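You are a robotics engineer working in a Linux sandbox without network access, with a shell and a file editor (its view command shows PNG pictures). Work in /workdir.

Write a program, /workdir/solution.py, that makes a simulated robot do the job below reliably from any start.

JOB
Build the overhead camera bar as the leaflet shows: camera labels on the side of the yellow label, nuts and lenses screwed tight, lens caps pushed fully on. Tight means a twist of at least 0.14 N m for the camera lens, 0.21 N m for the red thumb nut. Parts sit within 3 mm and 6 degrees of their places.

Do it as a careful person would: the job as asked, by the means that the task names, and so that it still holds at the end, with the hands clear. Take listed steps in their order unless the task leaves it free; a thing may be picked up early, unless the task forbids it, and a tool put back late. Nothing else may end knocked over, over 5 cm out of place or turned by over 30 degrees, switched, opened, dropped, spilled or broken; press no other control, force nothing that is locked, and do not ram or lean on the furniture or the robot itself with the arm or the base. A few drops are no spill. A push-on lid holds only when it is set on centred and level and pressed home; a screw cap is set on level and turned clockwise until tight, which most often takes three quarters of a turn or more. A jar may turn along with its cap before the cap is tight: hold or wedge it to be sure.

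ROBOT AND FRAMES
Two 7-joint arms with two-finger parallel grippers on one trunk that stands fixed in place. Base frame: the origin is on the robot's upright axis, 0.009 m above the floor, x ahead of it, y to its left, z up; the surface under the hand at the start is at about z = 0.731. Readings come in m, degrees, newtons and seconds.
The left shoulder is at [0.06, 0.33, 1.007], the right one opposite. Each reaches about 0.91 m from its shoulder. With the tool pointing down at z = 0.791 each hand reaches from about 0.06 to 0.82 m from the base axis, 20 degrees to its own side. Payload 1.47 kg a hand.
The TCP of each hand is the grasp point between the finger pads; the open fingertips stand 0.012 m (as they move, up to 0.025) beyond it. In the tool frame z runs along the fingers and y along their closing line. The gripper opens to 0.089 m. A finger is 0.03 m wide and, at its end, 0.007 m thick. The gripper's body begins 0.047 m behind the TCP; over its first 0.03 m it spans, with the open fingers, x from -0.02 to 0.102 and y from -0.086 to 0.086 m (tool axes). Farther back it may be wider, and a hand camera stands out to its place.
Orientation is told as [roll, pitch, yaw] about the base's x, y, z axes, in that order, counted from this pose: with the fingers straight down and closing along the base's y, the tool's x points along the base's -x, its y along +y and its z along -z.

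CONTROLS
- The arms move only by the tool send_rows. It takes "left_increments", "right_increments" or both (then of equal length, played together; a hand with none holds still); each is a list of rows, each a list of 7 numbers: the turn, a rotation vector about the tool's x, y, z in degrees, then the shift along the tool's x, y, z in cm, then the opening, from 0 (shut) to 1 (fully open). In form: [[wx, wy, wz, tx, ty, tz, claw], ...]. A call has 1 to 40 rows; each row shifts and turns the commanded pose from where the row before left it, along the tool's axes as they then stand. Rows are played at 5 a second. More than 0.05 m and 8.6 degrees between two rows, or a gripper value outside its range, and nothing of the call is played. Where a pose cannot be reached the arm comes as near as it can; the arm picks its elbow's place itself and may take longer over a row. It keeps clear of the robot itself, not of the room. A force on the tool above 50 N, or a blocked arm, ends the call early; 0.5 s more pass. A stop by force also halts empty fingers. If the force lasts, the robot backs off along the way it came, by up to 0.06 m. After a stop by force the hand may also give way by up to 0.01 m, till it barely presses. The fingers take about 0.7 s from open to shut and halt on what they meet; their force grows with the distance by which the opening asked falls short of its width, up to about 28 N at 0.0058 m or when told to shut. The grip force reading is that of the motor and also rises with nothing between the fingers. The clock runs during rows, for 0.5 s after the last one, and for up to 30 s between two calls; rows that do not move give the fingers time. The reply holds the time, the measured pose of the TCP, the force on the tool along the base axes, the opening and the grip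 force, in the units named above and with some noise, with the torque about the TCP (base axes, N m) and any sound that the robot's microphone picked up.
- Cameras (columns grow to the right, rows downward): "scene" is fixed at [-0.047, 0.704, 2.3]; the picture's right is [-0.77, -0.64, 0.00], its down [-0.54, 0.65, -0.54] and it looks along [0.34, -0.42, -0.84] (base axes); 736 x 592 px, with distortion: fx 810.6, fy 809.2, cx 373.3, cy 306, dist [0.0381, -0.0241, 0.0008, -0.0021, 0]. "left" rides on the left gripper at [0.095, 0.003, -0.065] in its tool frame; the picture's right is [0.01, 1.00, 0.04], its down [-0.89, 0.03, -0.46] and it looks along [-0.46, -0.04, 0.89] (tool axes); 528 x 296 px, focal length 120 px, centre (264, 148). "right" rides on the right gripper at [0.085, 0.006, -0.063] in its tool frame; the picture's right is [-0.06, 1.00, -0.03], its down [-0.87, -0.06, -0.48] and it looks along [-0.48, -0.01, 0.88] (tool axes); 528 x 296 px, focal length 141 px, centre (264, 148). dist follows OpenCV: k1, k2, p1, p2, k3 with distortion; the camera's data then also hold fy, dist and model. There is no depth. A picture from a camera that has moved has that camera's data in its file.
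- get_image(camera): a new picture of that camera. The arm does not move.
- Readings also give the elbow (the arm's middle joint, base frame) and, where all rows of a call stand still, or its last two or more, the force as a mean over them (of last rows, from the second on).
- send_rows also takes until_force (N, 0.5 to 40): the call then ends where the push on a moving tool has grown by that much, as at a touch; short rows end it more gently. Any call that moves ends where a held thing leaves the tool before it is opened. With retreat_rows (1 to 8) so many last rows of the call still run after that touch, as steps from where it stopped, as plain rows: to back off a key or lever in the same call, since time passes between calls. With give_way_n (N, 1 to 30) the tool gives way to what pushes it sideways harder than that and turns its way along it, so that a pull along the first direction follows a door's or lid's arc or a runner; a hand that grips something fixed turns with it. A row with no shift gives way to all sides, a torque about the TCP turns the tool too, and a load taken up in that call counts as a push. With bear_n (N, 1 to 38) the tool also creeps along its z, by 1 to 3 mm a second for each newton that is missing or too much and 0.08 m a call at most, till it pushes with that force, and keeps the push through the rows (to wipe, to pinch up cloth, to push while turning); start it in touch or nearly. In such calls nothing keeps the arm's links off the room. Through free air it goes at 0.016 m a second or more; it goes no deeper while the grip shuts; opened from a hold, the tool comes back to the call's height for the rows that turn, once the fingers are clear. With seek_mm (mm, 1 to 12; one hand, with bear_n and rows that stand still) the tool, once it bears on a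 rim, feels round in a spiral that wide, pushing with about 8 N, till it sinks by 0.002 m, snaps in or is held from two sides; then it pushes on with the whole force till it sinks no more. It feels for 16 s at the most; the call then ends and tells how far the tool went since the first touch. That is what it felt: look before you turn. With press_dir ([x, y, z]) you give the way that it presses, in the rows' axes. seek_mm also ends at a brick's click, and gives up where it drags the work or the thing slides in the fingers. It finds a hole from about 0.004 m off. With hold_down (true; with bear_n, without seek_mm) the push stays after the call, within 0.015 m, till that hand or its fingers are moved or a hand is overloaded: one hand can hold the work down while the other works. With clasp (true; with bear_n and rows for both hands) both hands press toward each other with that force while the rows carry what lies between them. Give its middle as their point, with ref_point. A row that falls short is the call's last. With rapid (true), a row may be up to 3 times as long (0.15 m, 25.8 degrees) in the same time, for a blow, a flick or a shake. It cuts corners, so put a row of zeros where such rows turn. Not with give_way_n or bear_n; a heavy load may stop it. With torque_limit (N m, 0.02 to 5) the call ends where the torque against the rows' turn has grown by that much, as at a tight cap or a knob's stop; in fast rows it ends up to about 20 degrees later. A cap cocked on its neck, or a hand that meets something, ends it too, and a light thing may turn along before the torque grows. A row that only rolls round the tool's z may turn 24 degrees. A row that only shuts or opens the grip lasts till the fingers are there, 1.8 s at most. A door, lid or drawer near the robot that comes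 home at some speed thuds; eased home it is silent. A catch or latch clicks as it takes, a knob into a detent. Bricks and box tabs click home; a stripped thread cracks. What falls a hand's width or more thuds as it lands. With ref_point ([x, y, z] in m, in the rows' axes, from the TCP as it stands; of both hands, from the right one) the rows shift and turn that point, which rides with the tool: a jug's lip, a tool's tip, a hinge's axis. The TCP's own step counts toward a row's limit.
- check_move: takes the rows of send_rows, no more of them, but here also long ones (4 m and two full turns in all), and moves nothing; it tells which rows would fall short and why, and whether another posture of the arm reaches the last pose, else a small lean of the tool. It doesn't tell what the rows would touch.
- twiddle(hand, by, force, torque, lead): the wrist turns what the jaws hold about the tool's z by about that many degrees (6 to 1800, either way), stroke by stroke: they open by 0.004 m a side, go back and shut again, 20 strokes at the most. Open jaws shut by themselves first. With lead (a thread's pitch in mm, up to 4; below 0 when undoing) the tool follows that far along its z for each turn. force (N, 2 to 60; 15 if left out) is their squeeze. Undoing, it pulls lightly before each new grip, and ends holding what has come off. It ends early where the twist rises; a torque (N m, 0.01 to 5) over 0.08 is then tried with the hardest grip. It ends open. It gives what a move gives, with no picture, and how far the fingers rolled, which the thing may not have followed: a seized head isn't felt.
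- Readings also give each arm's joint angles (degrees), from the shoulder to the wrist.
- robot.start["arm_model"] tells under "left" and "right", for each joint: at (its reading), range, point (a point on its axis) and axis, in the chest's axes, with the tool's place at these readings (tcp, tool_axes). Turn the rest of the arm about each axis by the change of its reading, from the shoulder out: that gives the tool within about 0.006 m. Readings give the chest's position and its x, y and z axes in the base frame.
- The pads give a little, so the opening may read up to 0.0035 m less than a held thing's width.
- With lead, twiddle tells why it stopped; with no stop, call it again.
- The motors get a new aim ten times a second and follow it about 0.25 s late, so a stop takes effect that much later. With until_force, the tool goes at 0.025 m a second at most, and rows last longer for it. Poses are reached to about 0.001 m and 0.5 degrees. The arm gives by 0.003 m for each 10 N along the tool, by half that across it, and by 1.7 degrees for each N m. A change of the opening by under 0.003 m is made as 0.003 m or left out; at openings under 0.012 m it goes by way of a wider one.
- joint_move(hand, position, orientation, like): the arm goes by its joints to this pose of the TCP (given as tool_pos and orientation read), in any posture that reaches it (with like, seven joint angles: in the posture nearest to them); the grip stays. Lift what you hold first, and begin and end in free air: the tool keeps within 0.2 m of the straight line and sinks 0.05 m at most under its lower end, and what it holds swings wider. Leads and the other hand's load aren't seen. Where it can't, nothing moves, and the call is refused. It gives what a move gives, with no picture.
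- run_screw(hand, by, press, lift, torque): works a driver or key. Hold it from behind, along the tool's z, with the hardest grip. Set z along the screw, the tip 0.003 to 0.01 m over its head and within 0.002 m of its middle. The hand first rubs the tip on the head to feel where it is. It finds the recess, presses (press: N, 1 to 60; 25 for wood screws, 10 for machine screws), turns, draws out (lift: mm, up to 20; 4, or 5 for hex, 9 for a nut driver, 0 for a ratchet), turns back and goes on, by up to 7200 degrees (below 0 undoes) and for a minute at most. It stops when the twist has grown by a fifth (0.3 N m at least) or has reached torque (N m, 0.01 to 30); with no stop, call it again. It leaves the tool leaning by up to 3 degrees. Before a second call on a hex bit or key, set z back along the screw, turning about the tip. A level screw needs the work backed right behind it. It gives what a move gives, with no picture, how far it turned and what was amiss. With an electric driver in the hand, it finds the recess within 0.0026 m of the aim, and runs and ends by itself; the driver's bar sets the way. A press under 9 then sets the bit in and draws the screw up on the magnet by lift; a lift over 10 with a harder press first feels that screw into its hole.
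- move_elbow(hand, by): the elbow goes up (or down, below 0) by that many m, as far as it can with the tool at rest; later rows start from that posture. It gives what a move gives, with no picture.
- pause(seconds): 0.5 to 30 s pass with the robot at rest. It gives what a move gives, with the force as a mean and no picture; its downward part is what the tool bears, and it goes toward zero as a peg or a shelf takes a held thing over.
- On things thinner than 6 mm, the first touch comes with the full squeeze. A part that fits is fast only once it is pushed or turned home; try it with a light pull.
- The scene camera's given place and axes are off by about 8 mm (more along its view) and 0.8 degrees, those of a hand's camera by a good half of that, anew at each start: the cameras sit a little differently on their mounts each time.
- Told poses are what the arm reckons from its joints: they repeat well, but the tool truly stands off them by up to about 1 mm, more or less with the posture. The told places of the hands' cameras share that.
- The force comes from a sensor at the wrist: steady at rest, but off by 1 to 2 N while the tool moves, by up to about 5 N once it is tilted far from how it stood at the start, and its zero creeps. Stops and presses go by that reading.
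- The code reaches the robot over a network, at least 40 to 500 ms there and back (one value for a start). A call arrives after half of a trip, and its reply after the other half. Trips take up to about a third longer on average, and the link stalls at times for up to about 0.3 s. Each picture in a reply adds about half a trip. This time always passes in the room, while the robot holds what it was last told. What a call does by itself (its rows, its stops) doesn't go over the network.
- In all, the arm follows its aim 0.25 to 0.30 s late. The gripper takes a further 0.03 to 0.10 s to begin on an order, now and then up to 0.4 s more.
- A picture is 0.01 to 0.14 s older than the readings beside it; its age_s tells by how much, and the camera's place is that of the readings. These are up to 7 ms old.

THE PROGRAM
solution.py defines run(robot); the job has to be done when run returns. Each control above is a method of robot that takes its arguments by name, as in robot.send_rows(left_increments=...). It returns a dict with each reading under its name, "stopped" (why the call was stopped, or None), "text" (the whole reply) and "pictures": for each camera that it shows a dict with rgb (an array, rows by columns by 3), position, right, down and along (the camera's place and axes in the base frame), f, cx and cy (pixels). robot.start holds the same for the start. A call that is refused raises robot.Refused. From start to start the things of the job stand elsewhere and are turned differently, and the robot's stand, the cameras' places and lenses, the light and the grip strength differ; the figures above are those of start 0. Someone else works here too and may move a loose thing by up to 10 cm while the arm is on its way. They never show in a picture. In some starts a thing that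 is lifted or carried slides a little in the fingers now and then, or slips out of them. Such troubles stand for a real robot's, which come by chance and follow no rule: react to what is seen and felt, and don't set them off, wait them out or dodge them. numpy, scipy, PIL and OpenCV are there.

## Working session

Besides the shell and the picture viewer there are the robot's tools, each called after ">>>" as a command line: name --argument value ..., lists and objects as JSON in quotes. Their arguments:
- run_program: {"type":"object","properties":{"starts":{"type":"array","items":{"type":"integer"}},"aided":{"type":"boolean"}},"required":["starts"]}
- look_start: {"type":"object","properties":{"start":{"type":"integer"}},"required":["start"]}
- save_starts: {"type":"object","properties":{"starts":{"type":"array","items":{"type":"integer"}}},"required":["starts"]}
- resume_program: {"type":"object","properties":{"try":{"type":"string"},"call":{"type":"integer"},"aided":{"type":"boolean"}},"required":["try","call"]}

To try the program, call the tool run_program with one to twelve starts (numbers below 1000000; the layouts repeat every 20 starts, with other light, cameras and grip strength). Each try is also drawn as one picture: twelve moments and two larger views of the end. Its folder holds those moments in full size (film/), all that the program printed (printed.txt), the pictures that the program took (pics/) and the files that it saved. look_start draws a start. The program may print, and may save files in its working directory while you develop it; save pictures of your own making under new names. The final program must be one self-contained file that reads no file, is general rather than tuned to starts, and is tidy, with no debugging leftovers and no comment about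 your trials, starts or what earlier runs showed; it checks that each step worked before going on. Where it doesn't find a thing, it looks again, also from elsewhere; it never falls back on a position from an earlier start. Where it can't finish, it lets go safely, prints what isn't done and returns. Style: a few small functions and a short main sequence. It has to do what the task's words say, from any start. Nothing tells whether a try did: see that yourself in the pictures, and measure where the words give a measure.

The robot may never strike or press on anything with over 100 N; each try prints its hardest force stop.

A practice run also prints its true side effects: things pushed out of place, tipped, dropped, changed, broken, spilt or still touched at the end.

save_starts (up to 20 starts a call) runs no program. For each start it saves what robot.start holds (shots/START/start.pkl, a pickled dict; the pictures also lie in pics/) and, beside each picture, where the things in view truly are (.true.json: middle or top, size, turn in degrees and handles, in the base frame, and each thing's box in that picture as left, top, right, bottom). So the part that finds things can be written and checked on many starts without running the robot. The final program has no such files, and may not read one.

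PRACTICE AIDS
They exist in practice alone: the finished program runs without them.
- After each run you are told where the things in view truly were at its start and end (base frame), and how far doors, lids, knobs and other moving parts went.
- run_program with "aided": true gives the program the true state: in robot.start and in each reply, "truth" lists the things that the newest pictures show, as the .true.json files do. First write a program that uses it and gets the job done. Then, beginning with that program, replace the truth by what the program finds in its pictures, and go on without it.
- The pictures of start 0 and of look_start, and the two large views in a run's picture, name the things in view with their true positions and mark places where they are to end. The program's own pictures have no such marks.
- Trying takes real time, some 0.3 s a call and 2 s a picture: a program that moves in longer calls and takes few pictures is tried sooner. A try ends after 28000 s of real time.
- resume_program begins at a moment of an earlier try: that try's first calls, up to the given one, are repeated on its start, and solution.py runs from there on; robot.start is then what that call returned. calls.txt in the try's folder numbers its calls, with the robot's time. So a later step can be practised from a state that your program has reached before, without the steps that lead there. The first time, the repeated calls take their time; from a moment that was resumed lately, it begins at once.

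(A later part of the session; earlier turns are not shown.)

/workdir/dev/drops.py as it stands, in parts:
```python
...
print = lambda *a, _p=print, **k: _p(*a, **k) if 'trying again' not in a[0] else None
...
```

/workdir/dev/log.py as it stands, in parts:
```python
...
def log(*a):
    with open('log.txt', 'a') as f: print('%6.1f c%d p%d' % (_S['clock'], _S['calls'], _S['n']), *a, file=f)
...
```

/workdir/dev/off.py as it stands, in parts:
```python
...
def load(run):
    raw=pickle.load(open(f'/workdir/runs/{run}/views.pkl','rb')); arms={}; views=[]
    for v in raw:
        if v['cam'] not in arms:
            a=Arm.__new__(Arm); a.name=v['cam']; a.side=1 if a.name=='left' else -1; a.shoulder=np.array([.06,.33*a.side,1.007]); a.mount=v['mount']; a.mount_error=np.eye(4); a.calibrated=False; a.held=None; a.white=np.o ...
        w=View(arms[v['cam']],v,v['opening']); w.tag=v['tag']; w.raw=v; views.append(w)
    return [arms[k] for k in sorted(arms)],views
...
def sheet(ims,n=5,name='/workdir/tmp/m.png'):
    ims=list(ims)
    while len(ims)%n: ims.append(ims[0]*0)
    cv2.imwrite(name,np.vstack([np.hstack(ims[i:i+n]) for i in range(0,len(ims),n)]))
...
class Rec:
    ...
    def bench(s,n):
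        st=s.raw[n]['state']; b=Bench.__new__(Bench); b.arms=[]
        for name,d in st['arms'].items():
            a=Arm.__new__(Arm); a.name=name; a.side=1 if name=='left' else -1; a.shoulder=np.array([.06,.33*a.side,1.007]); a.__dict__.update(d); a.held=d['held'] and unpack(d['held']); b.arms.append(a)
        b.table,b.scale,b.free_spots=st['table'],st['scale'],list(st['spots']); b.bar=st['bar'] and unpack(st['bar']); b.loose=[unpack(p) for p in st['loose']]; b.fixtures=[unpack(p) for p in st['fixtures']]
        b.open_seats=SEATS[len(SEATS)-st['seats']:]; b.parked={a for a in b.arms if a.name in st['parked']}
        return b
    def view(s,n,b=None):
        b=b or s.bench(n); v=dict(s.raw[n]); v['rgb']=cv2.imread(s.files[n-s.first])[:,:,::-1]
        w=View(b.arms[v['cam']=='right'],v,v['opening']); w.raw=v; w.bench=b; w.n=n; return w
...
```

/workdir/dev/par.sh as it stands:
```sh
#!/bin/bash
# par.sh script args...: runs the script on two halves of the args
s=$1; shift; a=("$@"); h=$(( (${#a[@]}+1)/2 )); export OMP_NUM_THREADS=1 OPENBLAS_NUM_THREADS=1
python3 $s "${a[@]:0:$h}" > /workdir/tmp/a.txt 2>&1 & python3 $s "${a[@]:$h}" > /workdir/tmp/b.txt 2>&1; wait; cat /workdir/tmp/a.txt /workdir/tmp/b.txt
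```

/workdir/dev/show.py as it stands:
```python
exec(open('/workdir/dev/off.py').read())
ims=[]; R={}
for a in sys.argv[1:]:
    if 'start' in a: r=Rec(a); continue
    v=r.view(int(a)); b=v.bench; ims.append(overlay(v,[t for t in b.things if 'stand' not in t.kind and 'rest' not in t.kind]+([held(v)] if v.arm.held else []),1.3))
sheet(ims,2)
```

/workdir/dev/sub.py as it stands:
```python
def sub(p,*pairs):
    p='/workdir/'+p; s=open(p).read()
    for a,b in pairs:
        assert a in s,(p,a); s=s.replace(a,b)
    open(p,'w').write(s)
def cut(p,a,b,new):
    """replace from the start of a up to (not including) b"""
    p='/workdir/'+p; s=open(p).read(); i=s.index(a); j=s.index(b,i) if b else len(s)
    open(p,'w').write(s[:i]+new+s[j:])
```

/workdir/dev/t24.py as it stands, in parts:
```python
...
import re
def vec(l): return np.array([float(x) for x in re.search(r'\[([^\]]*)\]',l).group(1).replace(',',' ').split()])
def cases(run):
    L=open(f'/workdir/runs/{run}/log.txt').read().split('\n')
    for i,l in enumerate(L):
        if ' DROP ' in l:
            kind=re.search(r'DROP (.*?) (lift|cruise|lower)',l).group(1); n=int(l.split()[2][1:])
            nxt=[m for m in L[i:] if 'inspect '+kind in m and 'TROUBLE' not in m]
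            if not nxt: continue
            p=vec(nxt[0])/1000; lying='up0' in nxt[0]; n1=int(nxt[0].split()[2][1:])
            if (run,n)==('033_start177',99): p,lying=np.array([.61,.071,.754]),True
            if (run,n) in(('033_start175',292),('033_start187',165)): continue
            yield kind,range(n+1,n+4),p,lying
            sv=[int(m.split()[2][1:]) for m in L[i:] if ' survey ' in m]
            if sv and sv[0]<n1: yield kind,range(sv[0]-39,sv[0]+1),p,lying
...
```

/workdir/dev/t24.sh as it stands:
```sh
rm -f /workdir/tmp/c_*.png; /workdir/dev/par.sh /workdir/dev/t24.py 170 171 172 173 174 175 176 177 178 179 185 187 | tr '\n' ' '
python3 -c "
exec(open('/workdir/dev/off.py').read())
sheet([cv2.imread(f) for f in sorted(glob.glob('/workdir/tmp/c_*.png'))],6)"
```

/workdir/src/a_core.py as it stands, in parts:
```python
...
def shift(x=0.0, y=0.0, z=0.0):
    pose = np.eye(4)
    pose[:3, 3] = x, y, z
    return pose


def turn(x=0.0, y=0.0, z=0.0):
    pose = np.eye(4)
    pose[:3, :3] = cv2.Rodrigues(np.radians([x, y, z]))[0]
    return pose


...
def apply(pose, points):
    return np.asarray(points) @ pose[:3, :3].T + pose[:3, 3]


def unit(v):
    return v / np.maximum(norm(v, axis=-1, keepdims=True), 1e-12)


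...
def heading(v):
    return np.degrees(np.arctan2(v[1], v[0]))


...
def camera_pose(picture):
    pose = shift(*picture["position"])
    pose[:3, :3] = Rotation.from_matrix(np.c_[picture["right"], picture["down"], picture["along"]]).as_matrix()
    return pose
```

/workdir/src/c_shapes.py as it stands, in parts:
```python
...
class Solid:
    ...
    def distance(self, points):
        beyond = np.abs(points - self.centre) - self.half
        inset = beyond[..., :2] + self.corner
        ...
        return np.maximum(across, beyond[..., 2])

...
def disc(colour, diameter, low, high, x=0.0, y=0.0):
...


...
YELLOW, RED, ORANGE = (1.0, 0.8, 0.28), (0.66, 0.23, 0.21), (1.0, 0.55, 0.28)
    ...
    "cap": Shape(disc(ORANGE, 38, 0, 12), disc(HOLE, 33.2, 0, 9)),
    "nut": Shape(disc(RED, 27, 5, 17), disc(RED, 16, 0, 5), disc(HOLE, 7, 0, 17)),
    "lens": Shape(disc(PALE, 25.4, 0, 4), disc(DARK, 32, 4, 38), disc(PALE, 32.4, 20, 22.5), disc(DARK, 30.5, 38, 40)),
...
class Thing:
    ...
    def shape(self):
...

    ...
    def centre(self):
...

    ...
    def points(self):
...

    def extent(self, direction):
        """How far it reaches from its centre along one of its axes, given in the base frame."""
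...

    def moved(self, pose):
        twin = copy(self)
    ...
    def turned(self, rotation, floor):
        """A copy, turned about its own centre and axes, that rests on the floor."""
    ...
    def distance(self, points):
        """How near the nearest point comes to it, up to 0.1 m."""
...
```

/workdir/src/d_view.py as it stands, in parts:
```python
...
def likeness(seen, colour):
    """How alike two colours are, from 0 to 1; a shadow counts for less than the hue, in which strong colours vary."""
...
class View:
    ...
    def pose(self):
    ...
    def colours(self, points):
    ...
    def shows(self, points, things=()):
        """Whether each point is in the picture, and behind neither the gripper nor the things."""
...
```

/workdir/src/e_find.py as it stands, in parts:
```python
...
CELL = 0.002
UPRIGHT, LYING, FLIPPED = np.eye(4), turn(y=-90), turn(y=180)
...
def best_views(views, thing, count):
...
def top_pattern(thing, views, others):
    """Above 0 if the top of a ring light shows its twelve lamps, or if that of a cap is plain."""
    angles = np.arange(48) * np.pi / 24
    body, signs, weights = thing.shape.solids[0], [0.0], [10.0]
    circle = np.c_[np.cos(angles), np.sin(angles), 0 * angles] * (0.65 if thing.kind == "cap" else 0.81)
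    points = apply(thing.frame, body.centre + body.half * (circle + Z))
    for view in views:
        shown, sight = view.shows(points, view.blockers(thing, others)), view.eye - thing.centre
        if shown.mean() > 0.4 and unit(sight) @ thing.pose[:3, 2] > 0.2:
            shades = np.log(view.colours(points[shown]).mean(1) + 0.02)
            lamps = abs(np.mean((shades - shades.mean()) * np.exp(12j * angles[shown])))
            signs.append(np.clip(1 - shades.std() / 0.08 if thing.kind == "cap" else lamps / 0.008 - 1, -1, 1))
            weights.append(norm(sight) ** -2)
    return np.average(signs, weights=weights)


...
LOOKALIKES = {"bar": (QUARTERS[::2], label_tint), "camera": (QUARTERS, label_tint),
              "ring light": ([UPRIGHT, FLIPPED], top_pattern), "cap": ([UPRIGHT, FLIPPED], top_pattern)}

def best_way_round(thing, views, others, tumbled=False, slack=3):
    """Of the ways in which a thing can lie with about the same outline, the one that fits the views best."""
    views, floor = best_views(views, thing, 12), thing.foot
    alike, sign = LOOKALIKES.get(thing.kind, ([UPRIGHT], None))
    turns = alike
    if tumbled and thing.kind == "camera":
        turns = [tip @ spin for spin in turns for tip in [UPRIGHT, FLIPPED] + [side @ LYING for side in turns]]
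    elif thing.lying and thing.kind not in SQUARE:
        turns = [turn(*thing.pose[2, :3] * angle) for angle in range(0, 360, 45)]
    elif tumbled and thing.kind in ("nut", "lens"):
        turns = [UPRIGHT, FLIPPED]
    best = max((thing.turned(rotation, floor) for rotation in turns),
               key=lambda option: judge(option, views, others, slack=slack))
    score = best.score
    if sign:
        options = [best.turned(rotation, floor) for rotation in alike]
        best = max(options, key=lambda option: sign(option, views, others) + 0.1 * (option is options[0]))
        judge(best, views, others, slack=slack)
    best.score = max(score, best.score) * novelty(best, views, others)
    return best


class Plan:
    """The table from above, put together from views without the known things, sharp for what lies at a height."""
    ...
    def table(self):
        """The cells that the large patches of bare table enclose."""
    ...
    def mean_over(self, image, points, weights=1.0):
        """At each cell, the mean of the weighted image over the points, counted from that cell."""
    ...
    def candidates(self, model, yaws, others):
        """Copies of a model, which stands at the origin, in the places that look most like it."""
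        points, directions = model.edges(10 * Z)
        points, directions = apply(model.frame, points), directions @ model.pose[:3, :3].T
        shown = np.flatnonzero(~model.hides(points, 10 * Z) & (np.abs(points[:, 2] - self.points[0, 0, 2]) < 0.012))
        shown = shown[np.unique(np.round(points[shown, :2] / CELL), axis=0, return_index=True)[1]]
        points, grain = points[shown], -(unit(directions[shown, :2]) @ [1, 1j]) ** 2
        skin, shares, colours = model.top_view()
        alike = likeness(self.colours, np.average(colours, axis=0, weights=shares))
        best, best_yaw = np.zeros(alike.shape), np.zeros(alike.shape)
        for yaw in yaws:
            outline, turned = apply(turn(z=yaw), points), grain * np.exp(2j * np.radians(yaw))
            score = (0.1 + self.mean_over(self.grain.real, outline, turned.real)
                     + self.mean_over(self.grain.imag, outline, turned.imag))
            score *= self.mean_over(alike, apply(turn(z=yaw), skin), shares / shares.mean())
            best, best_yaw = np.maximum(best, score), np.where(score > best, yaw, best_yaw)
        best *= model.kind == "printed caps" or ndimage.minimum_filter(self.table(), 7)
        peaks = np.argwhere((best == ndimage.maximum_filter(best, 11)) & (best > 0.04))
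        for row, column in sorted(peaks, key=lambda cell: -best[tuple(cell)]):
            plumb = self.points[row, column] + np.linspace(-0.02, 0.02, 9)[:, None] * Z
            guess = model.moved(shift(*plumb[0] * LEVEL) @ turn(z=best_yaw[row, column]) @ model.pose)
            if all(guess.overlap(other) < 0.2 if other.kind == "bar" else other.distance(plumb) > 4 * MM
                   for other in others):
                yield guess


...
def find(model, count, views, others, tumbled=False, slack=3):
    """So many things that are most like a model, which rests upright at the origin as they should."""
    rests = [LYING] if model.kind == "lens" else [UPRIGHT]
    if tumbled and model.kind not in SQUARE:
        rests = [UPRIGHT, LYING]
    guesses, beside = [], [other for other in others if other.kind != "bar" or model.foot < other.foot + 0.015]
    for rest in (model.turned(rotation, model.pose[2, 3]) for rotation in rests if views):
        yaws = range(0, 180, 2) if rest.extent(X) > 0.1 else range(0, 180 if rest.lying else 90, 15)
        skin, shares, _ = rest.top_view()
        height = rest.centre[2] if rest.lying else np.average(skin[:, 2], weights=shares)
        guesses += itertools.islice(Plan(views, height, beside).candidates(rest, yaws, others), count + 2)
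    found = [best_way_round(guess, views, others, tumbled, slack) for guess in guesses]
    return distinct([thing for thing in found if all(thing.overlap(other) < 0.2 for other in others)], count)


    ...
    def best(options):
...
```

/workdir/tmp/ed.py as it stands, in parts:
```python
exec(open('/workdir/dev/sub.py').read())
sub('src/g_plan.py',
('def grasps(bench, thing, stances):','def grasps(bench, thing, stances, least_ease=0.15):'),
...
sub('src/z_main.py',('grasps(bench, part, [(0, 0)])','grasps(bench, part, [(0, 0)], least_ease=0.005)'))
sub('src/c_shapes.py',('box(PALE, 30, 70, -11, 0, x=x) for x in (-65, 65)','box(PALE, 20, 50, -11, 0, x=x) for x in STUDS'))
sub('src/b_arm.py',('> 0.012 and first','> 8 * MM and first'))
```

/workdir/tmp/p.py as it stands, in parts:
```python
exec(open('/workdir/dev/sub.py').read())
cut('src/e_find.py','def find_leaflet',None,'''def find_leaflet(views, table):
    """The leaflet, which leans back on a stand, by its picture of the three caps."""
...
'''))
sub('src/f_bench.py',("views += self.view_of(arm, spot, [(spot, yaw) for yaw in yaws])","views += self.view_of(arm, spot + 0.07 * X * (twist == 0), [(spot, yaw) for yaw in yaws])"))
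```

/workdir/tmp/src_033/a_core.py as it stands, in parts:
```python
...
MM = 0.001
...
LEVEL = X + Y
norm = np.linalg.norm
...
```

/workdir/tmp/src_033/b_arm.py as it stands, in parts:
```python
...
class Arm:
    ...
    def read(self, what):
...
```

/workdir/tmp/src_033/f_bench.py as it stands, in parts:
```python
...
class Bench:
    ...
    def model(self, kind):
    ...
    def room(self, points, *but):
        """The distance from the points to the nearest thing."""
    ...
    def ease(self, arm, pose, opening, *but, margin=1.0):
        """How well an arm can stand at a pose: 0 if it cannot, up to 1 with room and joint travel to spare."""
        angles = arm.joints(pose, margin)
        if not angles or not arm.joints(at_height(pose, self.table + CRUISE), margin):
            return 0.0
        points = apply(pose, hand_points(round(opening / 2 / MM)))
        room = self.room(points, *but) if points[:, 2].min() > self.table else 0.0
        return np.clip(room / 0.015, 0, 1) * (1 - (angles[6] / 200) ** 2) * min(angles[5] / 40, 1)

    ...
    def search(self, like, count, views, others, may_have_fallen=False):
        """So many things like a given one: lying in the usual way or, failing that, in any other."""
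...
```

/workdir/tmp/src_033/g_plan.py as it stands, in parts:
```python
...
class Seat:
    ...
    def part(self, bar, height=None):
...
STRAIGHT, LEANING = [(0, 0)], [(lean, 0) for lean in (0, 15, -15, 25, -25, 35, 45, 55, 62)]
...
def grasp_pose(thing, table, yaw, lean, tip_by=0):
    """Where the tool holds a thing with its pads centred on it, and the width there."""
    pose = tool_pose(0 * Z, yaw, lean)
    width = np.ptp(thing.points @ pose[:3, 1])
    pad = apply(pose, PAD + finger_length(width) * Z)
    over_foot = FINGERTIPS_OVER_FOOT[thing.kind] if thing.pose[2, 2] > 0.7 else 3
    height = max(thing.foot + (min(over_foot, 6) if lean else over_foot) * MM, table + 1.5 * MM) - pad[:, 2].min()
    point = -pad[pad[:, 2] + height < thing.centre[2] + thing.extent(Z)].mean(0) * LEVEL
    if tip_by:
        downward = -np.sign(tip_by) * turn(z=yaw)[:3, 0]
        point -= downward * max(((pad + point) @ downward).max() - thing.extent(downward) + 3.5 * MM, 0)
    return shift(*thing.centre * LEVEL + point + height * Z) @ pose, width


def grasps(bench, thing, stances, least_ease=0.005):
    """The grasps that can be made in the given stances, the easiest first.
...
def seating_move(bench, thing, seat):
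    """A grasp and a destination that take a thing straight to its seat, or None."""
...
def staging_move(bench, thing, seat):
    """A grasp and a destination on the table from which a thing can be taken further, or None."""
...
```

```bash
cd /workdir && cat > tmp/a.py <<'E'
exec(open('/workdir/dev/off.py').read())
ims=[]
for run,ns,kind in (('033_start177',range(100,103),'spacer'),('033_start170',range(196,199),'spacer'),('033_start177',range(103,143),'spacer')):
    r=Rec(run); b=r.bench(ns[0]); vs=[r.view(n,b) for n in ns]; oth=[t for t in b.things if t.kind not in(kind,'plate rest')]
    m=b.model(kind).turned(LYING,b.table); P=Plan(vs,m.centre[2],oth)
    im=np.uint8(np.clip(P.colours*180,0,255)[:,:,::-1]*(.6+.4*P.table()[:,:,None])).copy()
    for k,g in enumerate(itertools.islice(P.candidates(m,range(0,180,15),oth),12)):
        i,j=np.int32((g.centre[:2]-P.points[0,0,:2])/CELL); cv2.circle(im,(int(j),int(i)),6,(0,0,255),1)
    w=600 if len(vs)==3 else 1200
    ims.append(cv2.resize(im[::-1,::-1],(w,580)))
cv2.imwrite('/workdir/tmp/m.png',np.vstack([np.hstack(ims[:2]),ims[2]]))
E
python3 tmp/a.py
```

```text
(no output)
```

View /workdir/tmp/m.png

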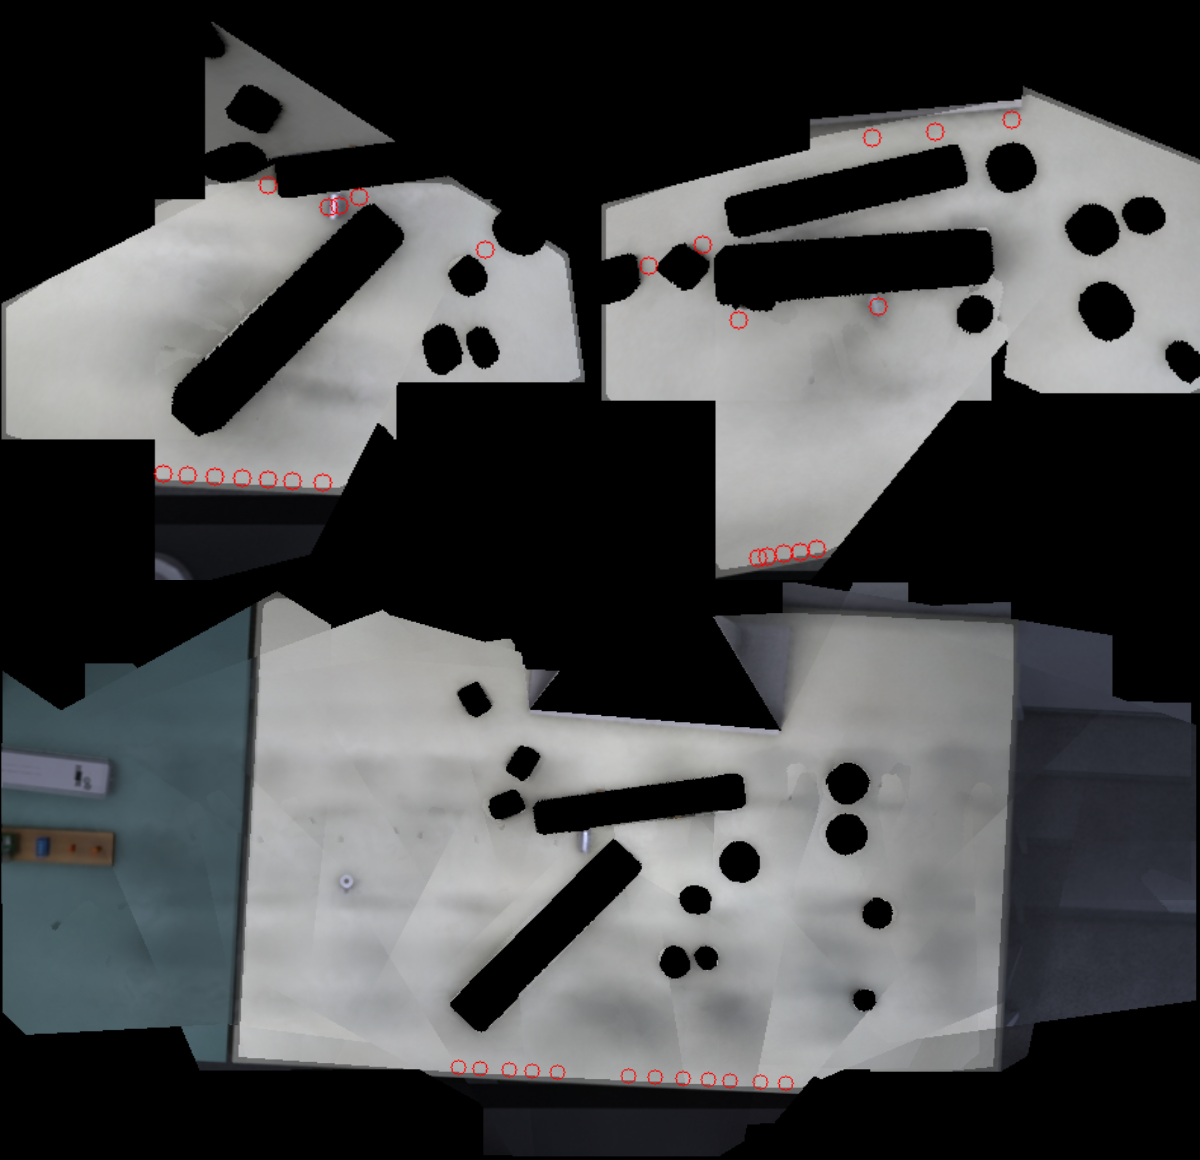

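```bash
cd /workdir && cat > tmp/a.py <<'E'
exec(open('/workdir/dev/sub.py').read())
sub('src/e_find.py',
('''        best *= model.kind == "printed caps" or ndimage.minimum_filter(self.table(), 7)
''',''),
('''        alike = likeness(self.colours, np.average(colours, axis=0, weights=shares))
''','''        within = model.kind == "printed caps" or ndimage.minimum_filter(self.table(), 5)
        alike, seen = likeness(self.colours, np.average(colours, axis=0, weights=shares)) * within, self.grain * within
'''),
('''            score = (0.1 + self.mean_over(self.grain.real, outline, turned.real)
                     + self.mean_over(self.grain.imag, outline, turned.imag))
''','''            score = (0.1 + self.mean_over(seen.real, outline, turned.real)
                     + self.mean_over(seen.imag, outline, turned.imag))
'''))
E
python3 tmp/a.py; time bash dev/t24.sh
```

```text
170 . . . . spa196:2 . . . . . . . . 171 . . . . len225:2 . . . . 172 . . . . . . . . . 173 . . . . . . . . 174 . . . . 175 . . . . . . . 176 . 177 . . spa103S:3 . len707S:2 . . . 178 . . 179 . . . . . . . . rin390:99 . . . . 185 . nut354S:1 187 . . . . . . . . 
real	0m19.816s
user	0m36.370s
sys	0m0.411s
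```

```bash
cd /workdir && cat > tmp/a.py <<'E'
exec(open('/workdir/dev/sub.py').read())
sub('src/e_find.py',('yaws, others), count + 2)','yaws, others), count + 2 + 3 * tumbled)'))
sub('src/c_shapes.py',('disc(RED, 16, 0, 5)','disc(RED, 14, 0, 5)'))
E
python3 tmp/a.py; cat > dev/t25.py <<'E'
# nut top statistic
exec(open('/workdir/dev/off.py').read())
import re
def vec(l): return np.array([float(x) for x in re.search(r'\[([^\]]*)\]',l).group(1).replace(',',' ').split()])
def stat(t,vs,rad):
    a=np.arange(48)*np.pi/24; body=t.shape.solids[0]; pts=apply(t.frame,body.centre+body.half*(np.c_[np.cos(a),np.sin(a),0*a]*rad+Z)); o=[];w=[]
    for v in vs:
        sh=v.shows(pts); s=v.eye-t.centre
        if sh.mean()>.4 and unit(s)[2]>.2: o.append(np.log(v.colours(pts[sh]).mean(1)+.02).std()); w.append(norm(s)**-2)
    return np.average(o,weights=w)
out=[]
for run in sys.argv[1:]:
    r=Rec(run); n=0
    for l in open(r.dir+'/log.txt'):
        if ' survey ' in l and 'TROU' not in l: n=int(l.split()[2][1:]); ns=range(max(n-39,r.first),n+1)
        if 'inspect nut' in l: n=int(l.split()[2][1:]); ns=range(n-2,n+1)
        elif not l.startswith('      nut') or n>700: continue
        b=r.bench(min(n+1,max(r.raw))); t=b.model('nut'); t=t.moved(shift(*vec(l)/1000-t.centre)@t.pose)
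        vs=best_views([r.view(k,b) for k in ns if norm(r.raw[k]['position']-t.centre)<.4],t,12)
        if vs: out.append((run[-3:],n,len(ns)>3,re.search(r'up(-?\d)',l).group(1),t.centre,[stat(t,vs,q) for q in (.5,.6,.65,.7)]))
pickle.dump(out,open('/workdir/tmp/nut_%s.pkl'%sys.argv[1],'wb'))
E
rm -f tmp/nut_*; time dev/par.sh dev/t25.py $(cd runs; ls -d 027_* 028_* 033_*); python3 - <<'E'
import pickle,glob,numpy as np
np.set_printoptions(precision=3,suppress=True)
o=sum([pickle.load(open(f,'rb')) for f in glob.glob('/workdir/tmp/nut_*')],[])
for sv in (False,True):
    for up in ('1','-1'):
        s=[x for x in o if x[2]==sv and x[3]==up]; a=np.array([x[5] for x in s]); print(sv,up,len(a),np.percentile(a,[0,10,50,80,90],axis=0).T.round(3).tolist())
    print([(x[0],x[1],round(x[5][1],2)) for x in o if x[2]==sv and x[3]=='1' and x[5][1]>.06 and x[0]!='174'])
    print([(x[1],round(float(x[5][1]),2)) for x in o if x[2]==sv and x[3]=='1' and x[0]=='174'])
E
```

```text
False 1 181 [[0.011, 0.021, 0.03, 0.047, 0.197], [0.016, 0.024, 0.033, 0.045, 0.162], [0.02, 0.027, 0.036, 0.05, 0.139], [0.022, 0.03, 0.041, 0.063, 0.109]]
False -1 33 [[0.175, 0.225, 0.268, 0.298, 0.304], [0.32, 0.368, 0.42, 0.439, 0.446], [0.384, 0.413, 0.464, 0.502, 0.508], [0.425, 0.456, 0.489, 0.545, 0.552]]
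[('161', 111, np.float64(0.11)), ('175', 539, np.float64(0.11)), ('125', 126, np.float64(0.08)), ('138', 140, np.float64(0.07))]
[(159, 0.04), (227, 0.34), (234, 0.34), (241, 0.19), (248, 0.21), (255, 0.17), (262, 0.21), (269, 0.19), (276, 0.16), (326, 0.24), (333, 0.14), (340, 0.19), (347, 0.21), (354, 0.13), (361, 0.16), (368, 0.21), (458, 0.19), (465, 0.1), (471, 0.13), (480, 0.15), (532, 0.22), (536, 0.21), (541, 0.21), (547, 0.21), (552, 0.22), (558, 0.17), (649, 0.03), (656, 0.02)]
True 1 182 [[0.012, 0.022, 0.034, 0.041, 0.047], [0.016, 0.029, 0.041, 0.05, 0.056], [0.021, 0.034, 0.047, 0.058, 0.069], [0.026, 0.041, 0.055, 0.07, 0.084]]
True -1 2 [[0.25, 0.255, 0.273, 0.287, 0.292], [0.339, 0.348, 0.384, 0.411, 0.42], [0.362, 0.371, 0.406, 0.433, 0.442], [0.378, 0.387, 0.424, 0.451, 0.46]]
[('149', 129, np.float64(0.06)), ('175', 273, np.float64(0.07)), ('175', 335, np.float64(0.3)), ('175', 393, np.float64(0.27)), ('175', 454, np.float64(0.33)), ('175', 607, np.float64(0.29)), ('178', 154, np.float64(0.06)), ('185', 44, np.float64(0.14)), ('185', 264, np.float64(0.21)), ('185', 343, np.float64(0.12)), ('125', 44, np.float64(0.13)), ('141', 44, np.float64(0.07))]
[(44, 0.03), (44, 0.04), (221, 0.04), (221, 0.34), (320, 0.04), (320, 0.13), (412, 0.03), (412, 0.14), (452, 0.04), (452, 0.15), (526, 0.02), (526, 0.14), (603, 0.03), (643, 0.04)]
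real	0m24.386s
user	0m26.769s
sys	0m1.198s
```

```bash
cd /workdir && grep -E "nut|approach" runs/033_start185/log.txt | awk '/inspect nut/{f=1} f' | head -24 | cut -c1-150; grep -B3 -A1 "DROP nut" runs/033_start185/log.txt | cut -c1-170;  grep -A3 "inspect nut" runs/027_start125/log.txt | head -14 | cut -c1-170; python3 dev/show.py 033_start185 $(grep -B1 "missed the nut" runs/033_start185/log.txt | grep approach | head -2 | awk '{n=substr($3,2); print n-2,n}')
```

```text
 885.2 c387 p141 inspect nut [ 580.2 -312.4  743.1] up1 h5 sc0.44 
 892.6 c390 p142  approach [-0.2 -0.  -0. ] sc0.40
 927.3 c408 p149 inspect nut [ 570.2 -272.9  743.1] up-1 h-77 sc0.29 
 963.8 c422 p155 inspect nut [ 570.2 -272.8  743.1] up-1 h-54 sc0.28 
 971.7 c425 p156  approach [-1.   0.1  0.6] sc0.33
 978.3 c428 p156 TROUBLE in pick the grip missed the nut
1011.0 c443 p162 inspect nut [ 565.1 -274.2  743.1] up-1 h-27 sc0.31 
1017.0 c446 p163  approach [-0.5  0.2  0.3] sc0.23
1024.0 c449 p163 TROUBLE in pick the grip missed the nut
      nut [ 871.  -268.6  743.1] up1 h33 sc0.35 
      nut [ 563.  -272.8  743.1] up-1 h-117 sc0.28 
1223.8 c549 p209 inspect nut [ 563.  -272.6  743.1] up-1 h-85 sc0.27 
1229.9 c552 p210  approach [-0.6  0.1  0.3] sc0.25
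1236.5 c555 p210 TROUBLE in pick the grip missed the nut
1265.0 c568 p216 inspect nut [ 560.3 -271.8  743.1] up-1 h-64 sc0.29 err [ 0.3 -0.8  0.1] yaw 0 tilt 180
1272.2 c571 p217  approach [-0.7 -0.1  0.4] sc0.33
1278.8 c574 p217 TROUBLE in pick the grip missed the nut
1307.7 c587 p223 inspect nut [ 559.3 -272.5  743.1] up-1 h-66 sc0.30 err [-311.7   -4.5    0.1] yaw 0 tilt 0
1314.3 c590 p224  approach [-1.  -0.   0.6] sc0.34
1320.5 c593 p224 TROUBLE in pick the grip missed the nut
      nut [ 871.1 -268.6  743.1] up1 h41 sc0.38 
      nut [ 557.2 -272.8  743.1] up-1 h-90 sc0.29 
1522.2 c694 p270 inspect nut [ 557.2 -272.9  743.1] up-1 h-55 sc0.30 
1530.2 c697 p271  approach [-0.4  0.   0.2] sc0.33
1941.2 c892 p349 inspect nut [ 870.9 -268.7  743.1] up1 h32 sc0.42 err [-0.1 -0.7  0.1] yaw 0 tilt 0
1952.8 c896 p350  approach [ 0.  -0.1  0.1] sc0.49
1957.6 c898 p350  picked right lean 55 0 w 25.2/25.2 [-0.3 -1.3 -0.3] J [  -7.8   77.6    5.2   41.5   60.9   49.9 -100.1]
1959.4 c899 p350 DROP nut lift [ 863.3 -279.5  831. ]
1962.9 c901 p350 TROUBLE in move dropped
 630.1 c333 p115 inspect nut [ 580.2 -311.9  742.8] up1 h27 sc0.45 
 634.3 c336 p116  approach [-0.2 -0.1 -0. ] sc0.57
 638.4 c338 p116  picked right lean 0 0 w 24.8/25.1 [-0.3  0.   0.5] J [ -1.7  27.2   3.8 116.7  -3.   36.4   4.1]
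 638.4 c339 p117   hold [-0.7 -0.  23.4] sc0.49 
--
 673.5 c360 p122 inspect nut [521.6  10.9 799.6] up1 h51 sc0.51 
 688.1 c366 p123  approach [0.9 0.6 0. ] sc0.40
 753.2 c368 p123   ! twiddle None  1090.0 [521.6  10.9 820.3] [-0.1, 0.0, -0.3] 0.038
 813.1 c369 p123   ! twiddle None  900.0 [521.   11.4 818.3] [-0.1, -0.2, -0.3] 0.0376
--
 922.9 c382 p126 inspect nut [ 870.9 -267.7  742.8] up1 h1 sc0.46 
 932.5 c386 p127  approach [-0.1 -0.4 -0.2] sc0.60
 936.4 c388 p127  picked right lean 55 0 w 25.2/25.1 [-0.3  0.2  0.4] J [-10.5  77.2  12.6  43.3  54.1  46.8 -99.5]
 964.6 c401 p130 inspect nut [391.7   7.  742.8] up1 h48 sc0.44 
```

View /workdir/tmp/m.png

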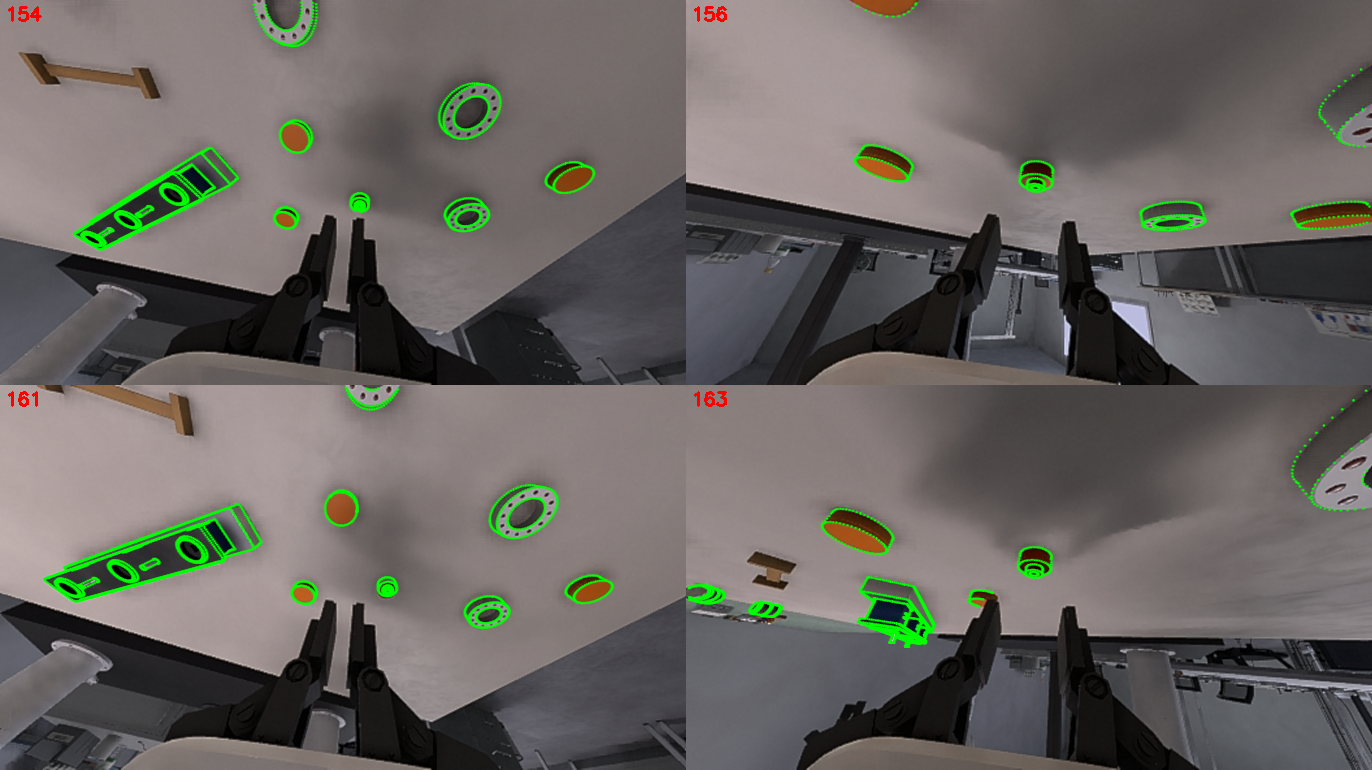

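```bash
cd /workdir && cat > tmp/a.py <<'E'
exec(open('/workdir/dev/sub.py').read())
sub('src/e_find.py',
('''    """Above 0 if the top of a ring light shows its twelve lamps, or if that of a cap is plain."""
    angles = np.arange(48) * np.pi / 24
''','''    """Above 0 if the top of a ring light shows its twelve lamps, or if that of a cap or nut is plain."""
    angles = np.arange(48) * np.pi / 24
    radius, limit = {"ring light": (0.81, 0.008), "cap": (0.65, 0.08), "nut": (0.5, 0.12)}[thing.kind]
'''),
('''    circle = np.c_[np.cos(angles), np.sin(angles), 0 * angles] * (0.65 if thing.kind == "cap" else 0.81)
''','''    circle = np.c_[np.cos(angles), np.sin(angles), 0 * angles] * radius
'''),
('''np.clip(1 - shades.std() / 0.08 if thing.kind == "cap" else lamps / 0.008 - 1, -1, 1))''','''np.clip(lamps / limit - 1 if thing.kind == "ring light" else 1 - shades.std() / limit, -1, 1))'''),
('''              "ring light": ([UPRIGHT, FLIPPED], top_pattern), "cap": ([UPRIGHT, FLIPPED], top_pattern)}''','''              **dict.fromkeys(("ring light", "cap", "nut"), ([UPRIGHT, FLIPPED], top_pattern))}'''),
('''    elif tumbled and thing.kind in ("nut", "lens"):''','''    elif tumbled and thing.kind == "lens":'''),
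('''    if sign:
''','''    if sign and not (best.lying and thing.kind == "nut"):
'''))
sub('src/g_plan.py',
('''        downward = -np.sign(tip_by) * turn(z=yaw)[:3, 0]
        point -= downward * max(((pad + point) @ downward).max() - thing.extent(downward) + 3.5 * MM, 0)
''','''        downward, over_table = -np.sign(tip_by) * turn(z=yaw)[:3, 0], -MM if thing.kind == "nut" else 3.5 * MM
        point -= downward * max(((pad + point) @ downward).max() - thing.extent(downward) + over_table, 0)
'''))
E
python3 tmp/a.py; cat > dev/t25.py <<'E'
exec(open('/workdir/dev/off.py').read())
import re
def vec(l): return np.array([float(x) for x in re.search(r'\[([^\]]*)\]',l).group(1).replace(',',' ').split()])
for run in sys.argv[1:]:
    r=Rec(run); n=0; o=[]
    for l in open(r.dir+'/log.txt'):
        if ' survey ' in l and 'TROU' not in l: n=int(l.split()[2][1:]); ns=range(max(n-39,r.first),n+1)
        if 'inspect nut' in l: n=int(l.split()[2][1:]); ns=range(n-2,n+1)
        elif not l.startswith('      nut') or n>700: continue
        if 'up0' in l: continue
        b=r.bench(min(n+1,max(r.raw))); t=b.model('nut'); t=t.moved(shift(*vec(l)/1000-t.centre)@t.pose)
        vs=best_views([r.view(k,b) for k in ns if norm(r.raw[k]['position']-t.centre)<.4],t,12); oth=[x for x in b.things if norm(x.centre-t.centre)>.02]
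        if b.bar.distance(t.centre)<.004: oth.remove(b.bar)
        f=best_way_round(t,vs,oth); s=top_pattern(t,vs,oth)
        o.append(('u' if f.upright else 'F')+('S' if len(ns)>3 and abs(s)<.4 else '')+('(%d %.1f)'%(n,s) if abs(s)<.4 else ''))
    print(run[-3:],''.join(o),end=' | ')
E
time dev/par.sh dev/t25.py $(cd runs; ls -d 027_* 028_* 033_*)
cat > tmp/b.py <<'E'
exec(open('/workdir/dev/off.py').read())
ims=[]
for run,n in (('033_start187',995),('033_start185',203),('033_start174',221)):
    r=Rec(run); b=r.bench(n); vs=[r.view(k,b) for k in range(n-50,n+1)]; t=b.fixtures[-1]
    for h in (0,-.007):
        pts=apply(t.frame,np.mgrid[-.1:.1:.0004,-.04:.04:.0004,0:1][...,0].transpose(2,1,0)+h*Z); v=min([v for v in vs if v.shows(pts[::10,::10].reshape(-1,3)).all()],key=lambda v:norm(v.eye-t.centre))
        im=np.uint8(np.clip(v.colours(pts)*190,0,255))[:,:,::-1].copy(); im[::25,::5]=0; im[::5,::25]=0; im[100,:]=(0,0,255); im[:,250]=(0,0,255); ims.append(im)
sheet(ims,2)
E
python3 tmp/b.py
```

```text
125 uuuuuuu | 126 uuuuuu | 130 uuuuuuuuuuu | 131 uuuuuuuu | 132 uuuuuu | 133 uuuuuu | 134 uuuuuu | 135 uuuuuuu | 136 uuuuuu | 137 uuuuuuu | 138 uuuuuu(140 0.4)u | 139 uuuuuu | 140 uuuuuu | 141 uuuuuu | 142 uuuuuu | 143 uuuuuu | 144 uuuuuu | 147 uuuuuuuu | 148 uuuuuu | 149 uuuuuuuu | 160 uuuuuu | 161 uuu(111 0.3)uuu | 162 uuuuuuu | 168 uuuuuu | 170 uuuuuuuuuuuuuuuu | 171 uuuuuuuuuuuu | 172 uuuuuuuuuuuu | 173 uuuuuu | 174 uuuF(167 -0.4)F(173 -0.4)F(180 -0.4)uFFFFFFFFFuFS(320 -0.4)FFFFFFFuFuFFF(465 -0.2)FFuFS(526 -0.4)FFFFFFuuuu | 175 uuuuuuuuFS(335 -0.2)FFFuFS(393 -0.2)FFFuFS(454 -0.3)FFFFFFuuFFFFS(607 -0.2)FFF | 176 uuuuuuuuuuuuuuuuuuuuuu | 177 uuuuuuuuuuuuuuuuuuuuuuuuuuuuuu | 178 uuuuuuuuuuuuuuuuuuuuuu | 179 uuuuuuuu | 185 uuuFFFuFFFFuS(264 0.3)FS(264 -0.3)FFFFFFuu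 | 187 uuuuuuuuuu | 
real	0m43.524s
user	0m58.396s
sys	0m1.110s
```

View /workdir/tmp/m.png

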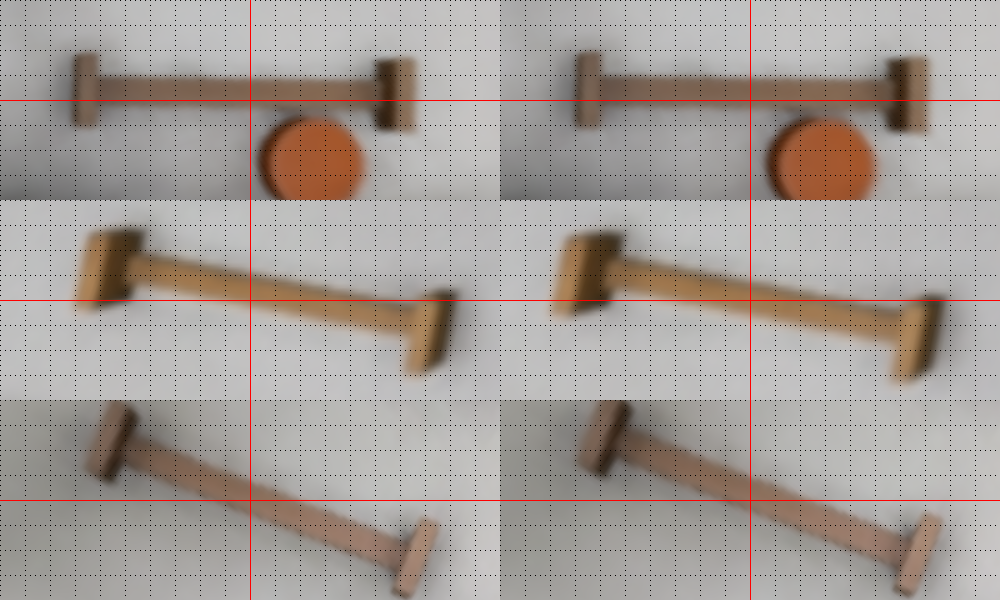

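```bash
cd /workdir && cat > dev/t26.py <<'E'
# Monte Carlo: is there a plan for a part that fell? args: runs
exec(open('/workdir/dev/off.py').read())
def cases(run,per=2):
    r=Rec(run); rng=np.random.default_rng(int(run[-3:])); seen=set()
    for n in sorted(r.raw):
        st=r.raw[n]['state']
        if not st['loose'] or st['seats'] in seen or not st['seats']: continue
        seen.add(st['seats'])
        for k in range(per):
            b=r.bench(n); seat=b.open_seats[0]; goal=seat.part(b.bar)
            ts=[t for t in b.loose if t.kind==seat.kind]
            if not ts: continue
            t=min(ts,key=lambda p:norm(p.centre-goal.centre)); b.loose.remove(t)
            rests={'camera':[UPRIGHT,FLIPPED,LYING,LYING,LYING],'spacer':[UPRIGHT,LYING,LYING],'plate':[UPRIGHT],'nut':[UPRIGHT,FLIPPED,UPRIGHT,FLIPPED,LYING],'lens':[LYING]*5+[UPRIGHT,FLIPPED]}.get(t.kind,[UPRIGHT,FLIPPED]*6+[LYING])
            for _ in range(200):
                yaw=rng.uniform(0,360) if t.kind!='plate' else heading(goal.pose[:,0])+rng.normal(0,25)
                m=Thing(t.kind,turn(z=yaw),b.scale).turned(rests[rng.integers(len(rests))],b.table)
                p=t.centre+(goal.centre-t.centre)*np.clip(rng.uniform(-.4,1.3),0,1)+rng.normal(0,.025,3)
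                m=m.moved(shift(*(p-m.centre)*LEVEL)@m.pose)
                if b.room(m.points)>.001: break
            else: continue
            d=turn(z=rng.uniform(0,360))[:3,0]*.002
            for _ in range(int(rng.exponential(.05)/.002)):
                if b.room(m.points+d)<.001 or (m.centre+d)[0]<.27 or abs((m.centre+d)[1])>.58: break
                m.pose=shift(*d)@m.pose
            b.loose.append(m); yield (run,n,k),b,m,seat
if __name__=='__main__':
  for run in sys.argv[1:]:
    o=[];N=0;t0=time.time()
    for key,b,m,seat in cases(run):
        N+=1
        if not ((m.upright and seating_move(b,m,seat)) or staging_move(b,m,seat)):
            near=min([t for t in b.things if t is not m],key=lambda t:t.distance(m.points))
            o.append('%s %d.%d up%.0f %s %s %.0f g%d%s'%(m.kind[:4],key[1],key[2],m.pose[2,2],np.int32(m.centre[:2]*1000),near.kind,near.distance(m.points)*1000,len(grasps(b,m,LEANING)),' DRAG' if 'dragging_move' in globals() and dragging_move(b,m) else ''))
    print(run[-3:],N,'%.0fs'%(time.time()-t0),' | '.join(o),flush=True)
E
time dev/par.sh dev/t26.py 027_start13{0,1,2,3,4,5,6,7}
```

```text
Still running in the background as job /tmp/bash_jobs.1000/934370c87821 (pid 9472).
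```

```bash
cd /workdir && cat tmp/a.txt tmp/b.txt
```

```text
(no output)
```

```bash
cd /workdir && kill -- -$(cat /tmp/bash_jobs.1000/934370c87821/pid); python3 - <<'E'
s=open('/workdir/dev/t26.py').read()
s=s.replace("if __name__==","""import signal
def alarm(*a): raise TimeoutError
signal.signal(signal.SIGALRM,alarm)
def plan(b,m,seat):
    signal.alarm(25)
    try: return (m.upright and seating_move(b,m,seat)) or staging_move(b,m,seat)
    except TimeoutError: print('SLOW',m.kind,m.centre,m.pose[2,2].round(),flush=True); return True
    finally: signal.alarm(0)
if __name__==""").replace("if not ((m.upright and seating_move(b,m,seat)) or staging_move(b,m,seat)):","if not plan(b,m,seat):")
open('/workdir/dev/t26.py','w').write(s)
E
time timeout 560 dev/par.sh dev/t26.py 027_start13{0,4}
```

```text
SLOW nut [ 0.8311 -0.0814  0.7568] -1.0
SLOW nut [ 0.3967 -0.3435  0.7568] -1.0
130 32 67s nut 138.0 up1 [1006 -176] leaflet stand 83 g0
SLOW nut [ 0.6607 -0.189   0.7484] -1.0
134 34 48s plat 108.1 up1 [ 603 -100] bar 3 g0
real	1m8.303s
user	1m53.184s
sys	0m0.246s
```

```bash
cd /workdir && cat > tmp/a.py <<'E'
exec(open('/workdir/dev/sub.py').read())
sub('src/f_bench.py',('points[:, 2].min() > self.table else','points[:, 2].min() > self.table - 2 * MM else'))
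E
python3 tmp/a.py; time timeout 570 dev/par.sh dev/t26.py 027_start13{0,1,2,3,4,5,6,7,8,9} 027_start12{5,6} 028_start14{0,1,3,4,7,8}
```

```text
130 32 25s nut 138.0 up1 [1006 -176] leaflet stand 83 g0
131 32 22s lens 181.0 up0 [714 120] bar 8 g0
132 33 27s 
133 32 27s spac 102.0 up1 [646 -72] bar 2 g0 | nut 138.0 up1 [651 -77] bar 3 g0 | nut 138.1 up-1 [645 -99] bar 1 g0
134 34 16s plat 108.1 up1 [ 603 -100] bar 3 g0
135 32 27s spac 82.0 up0 [624  89] bar 3 g0 | spac 92.0 up1 [538  91] bar 1 g0 | nut 124.1 up-1 [ 947 -334] leaflet stand 18 g0
136 32 18s nut 113.0 up0 [ 614 -119] bar 1 g0 | nut 113.1 up-1 [634 -32] bar 1 g0
137 32 21s spac 82.1 up0 [544 104] bar 2 g0
138 34 23s plat 112.1 up1 [605 -16] plate rest 12 g0
139 33 38s spac 92.1 up0 [ 726 -160] bar 9 g0 | nut 131.0 up-1 [ 669 -270] bar 2 g0
125 34 22s came 68.1 up0 [868 178] leaflet stand 2 g0 | plat 102.1 up1 [590  16] bar 2 g0 | nut 124.1 up1 [ 861 -251] leaflet stand 2 g0
126 34 14s plat 106.0 up1 [644 -85] bar 1 g0 | plat 106.1 up1 [664 -79] leaflet stand 7 g0 | cap 240.0 up-1 [ 963 -325] leaflet stand 24 g0
140 34 18s 
141 34 21s 
143 34 18s plat 102.0 up1 [597  79] lens 8 g0
144 32 17s 
147 33 23s spac 153.1 up1 [ 818 -286] leaflet stand 1 g0 | plat 195.1 up1 [ 559 -290] bar 1 g0
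148 32 39s 
real	3m31.625s
user	6m53.220s
sys	0m0.260s
```

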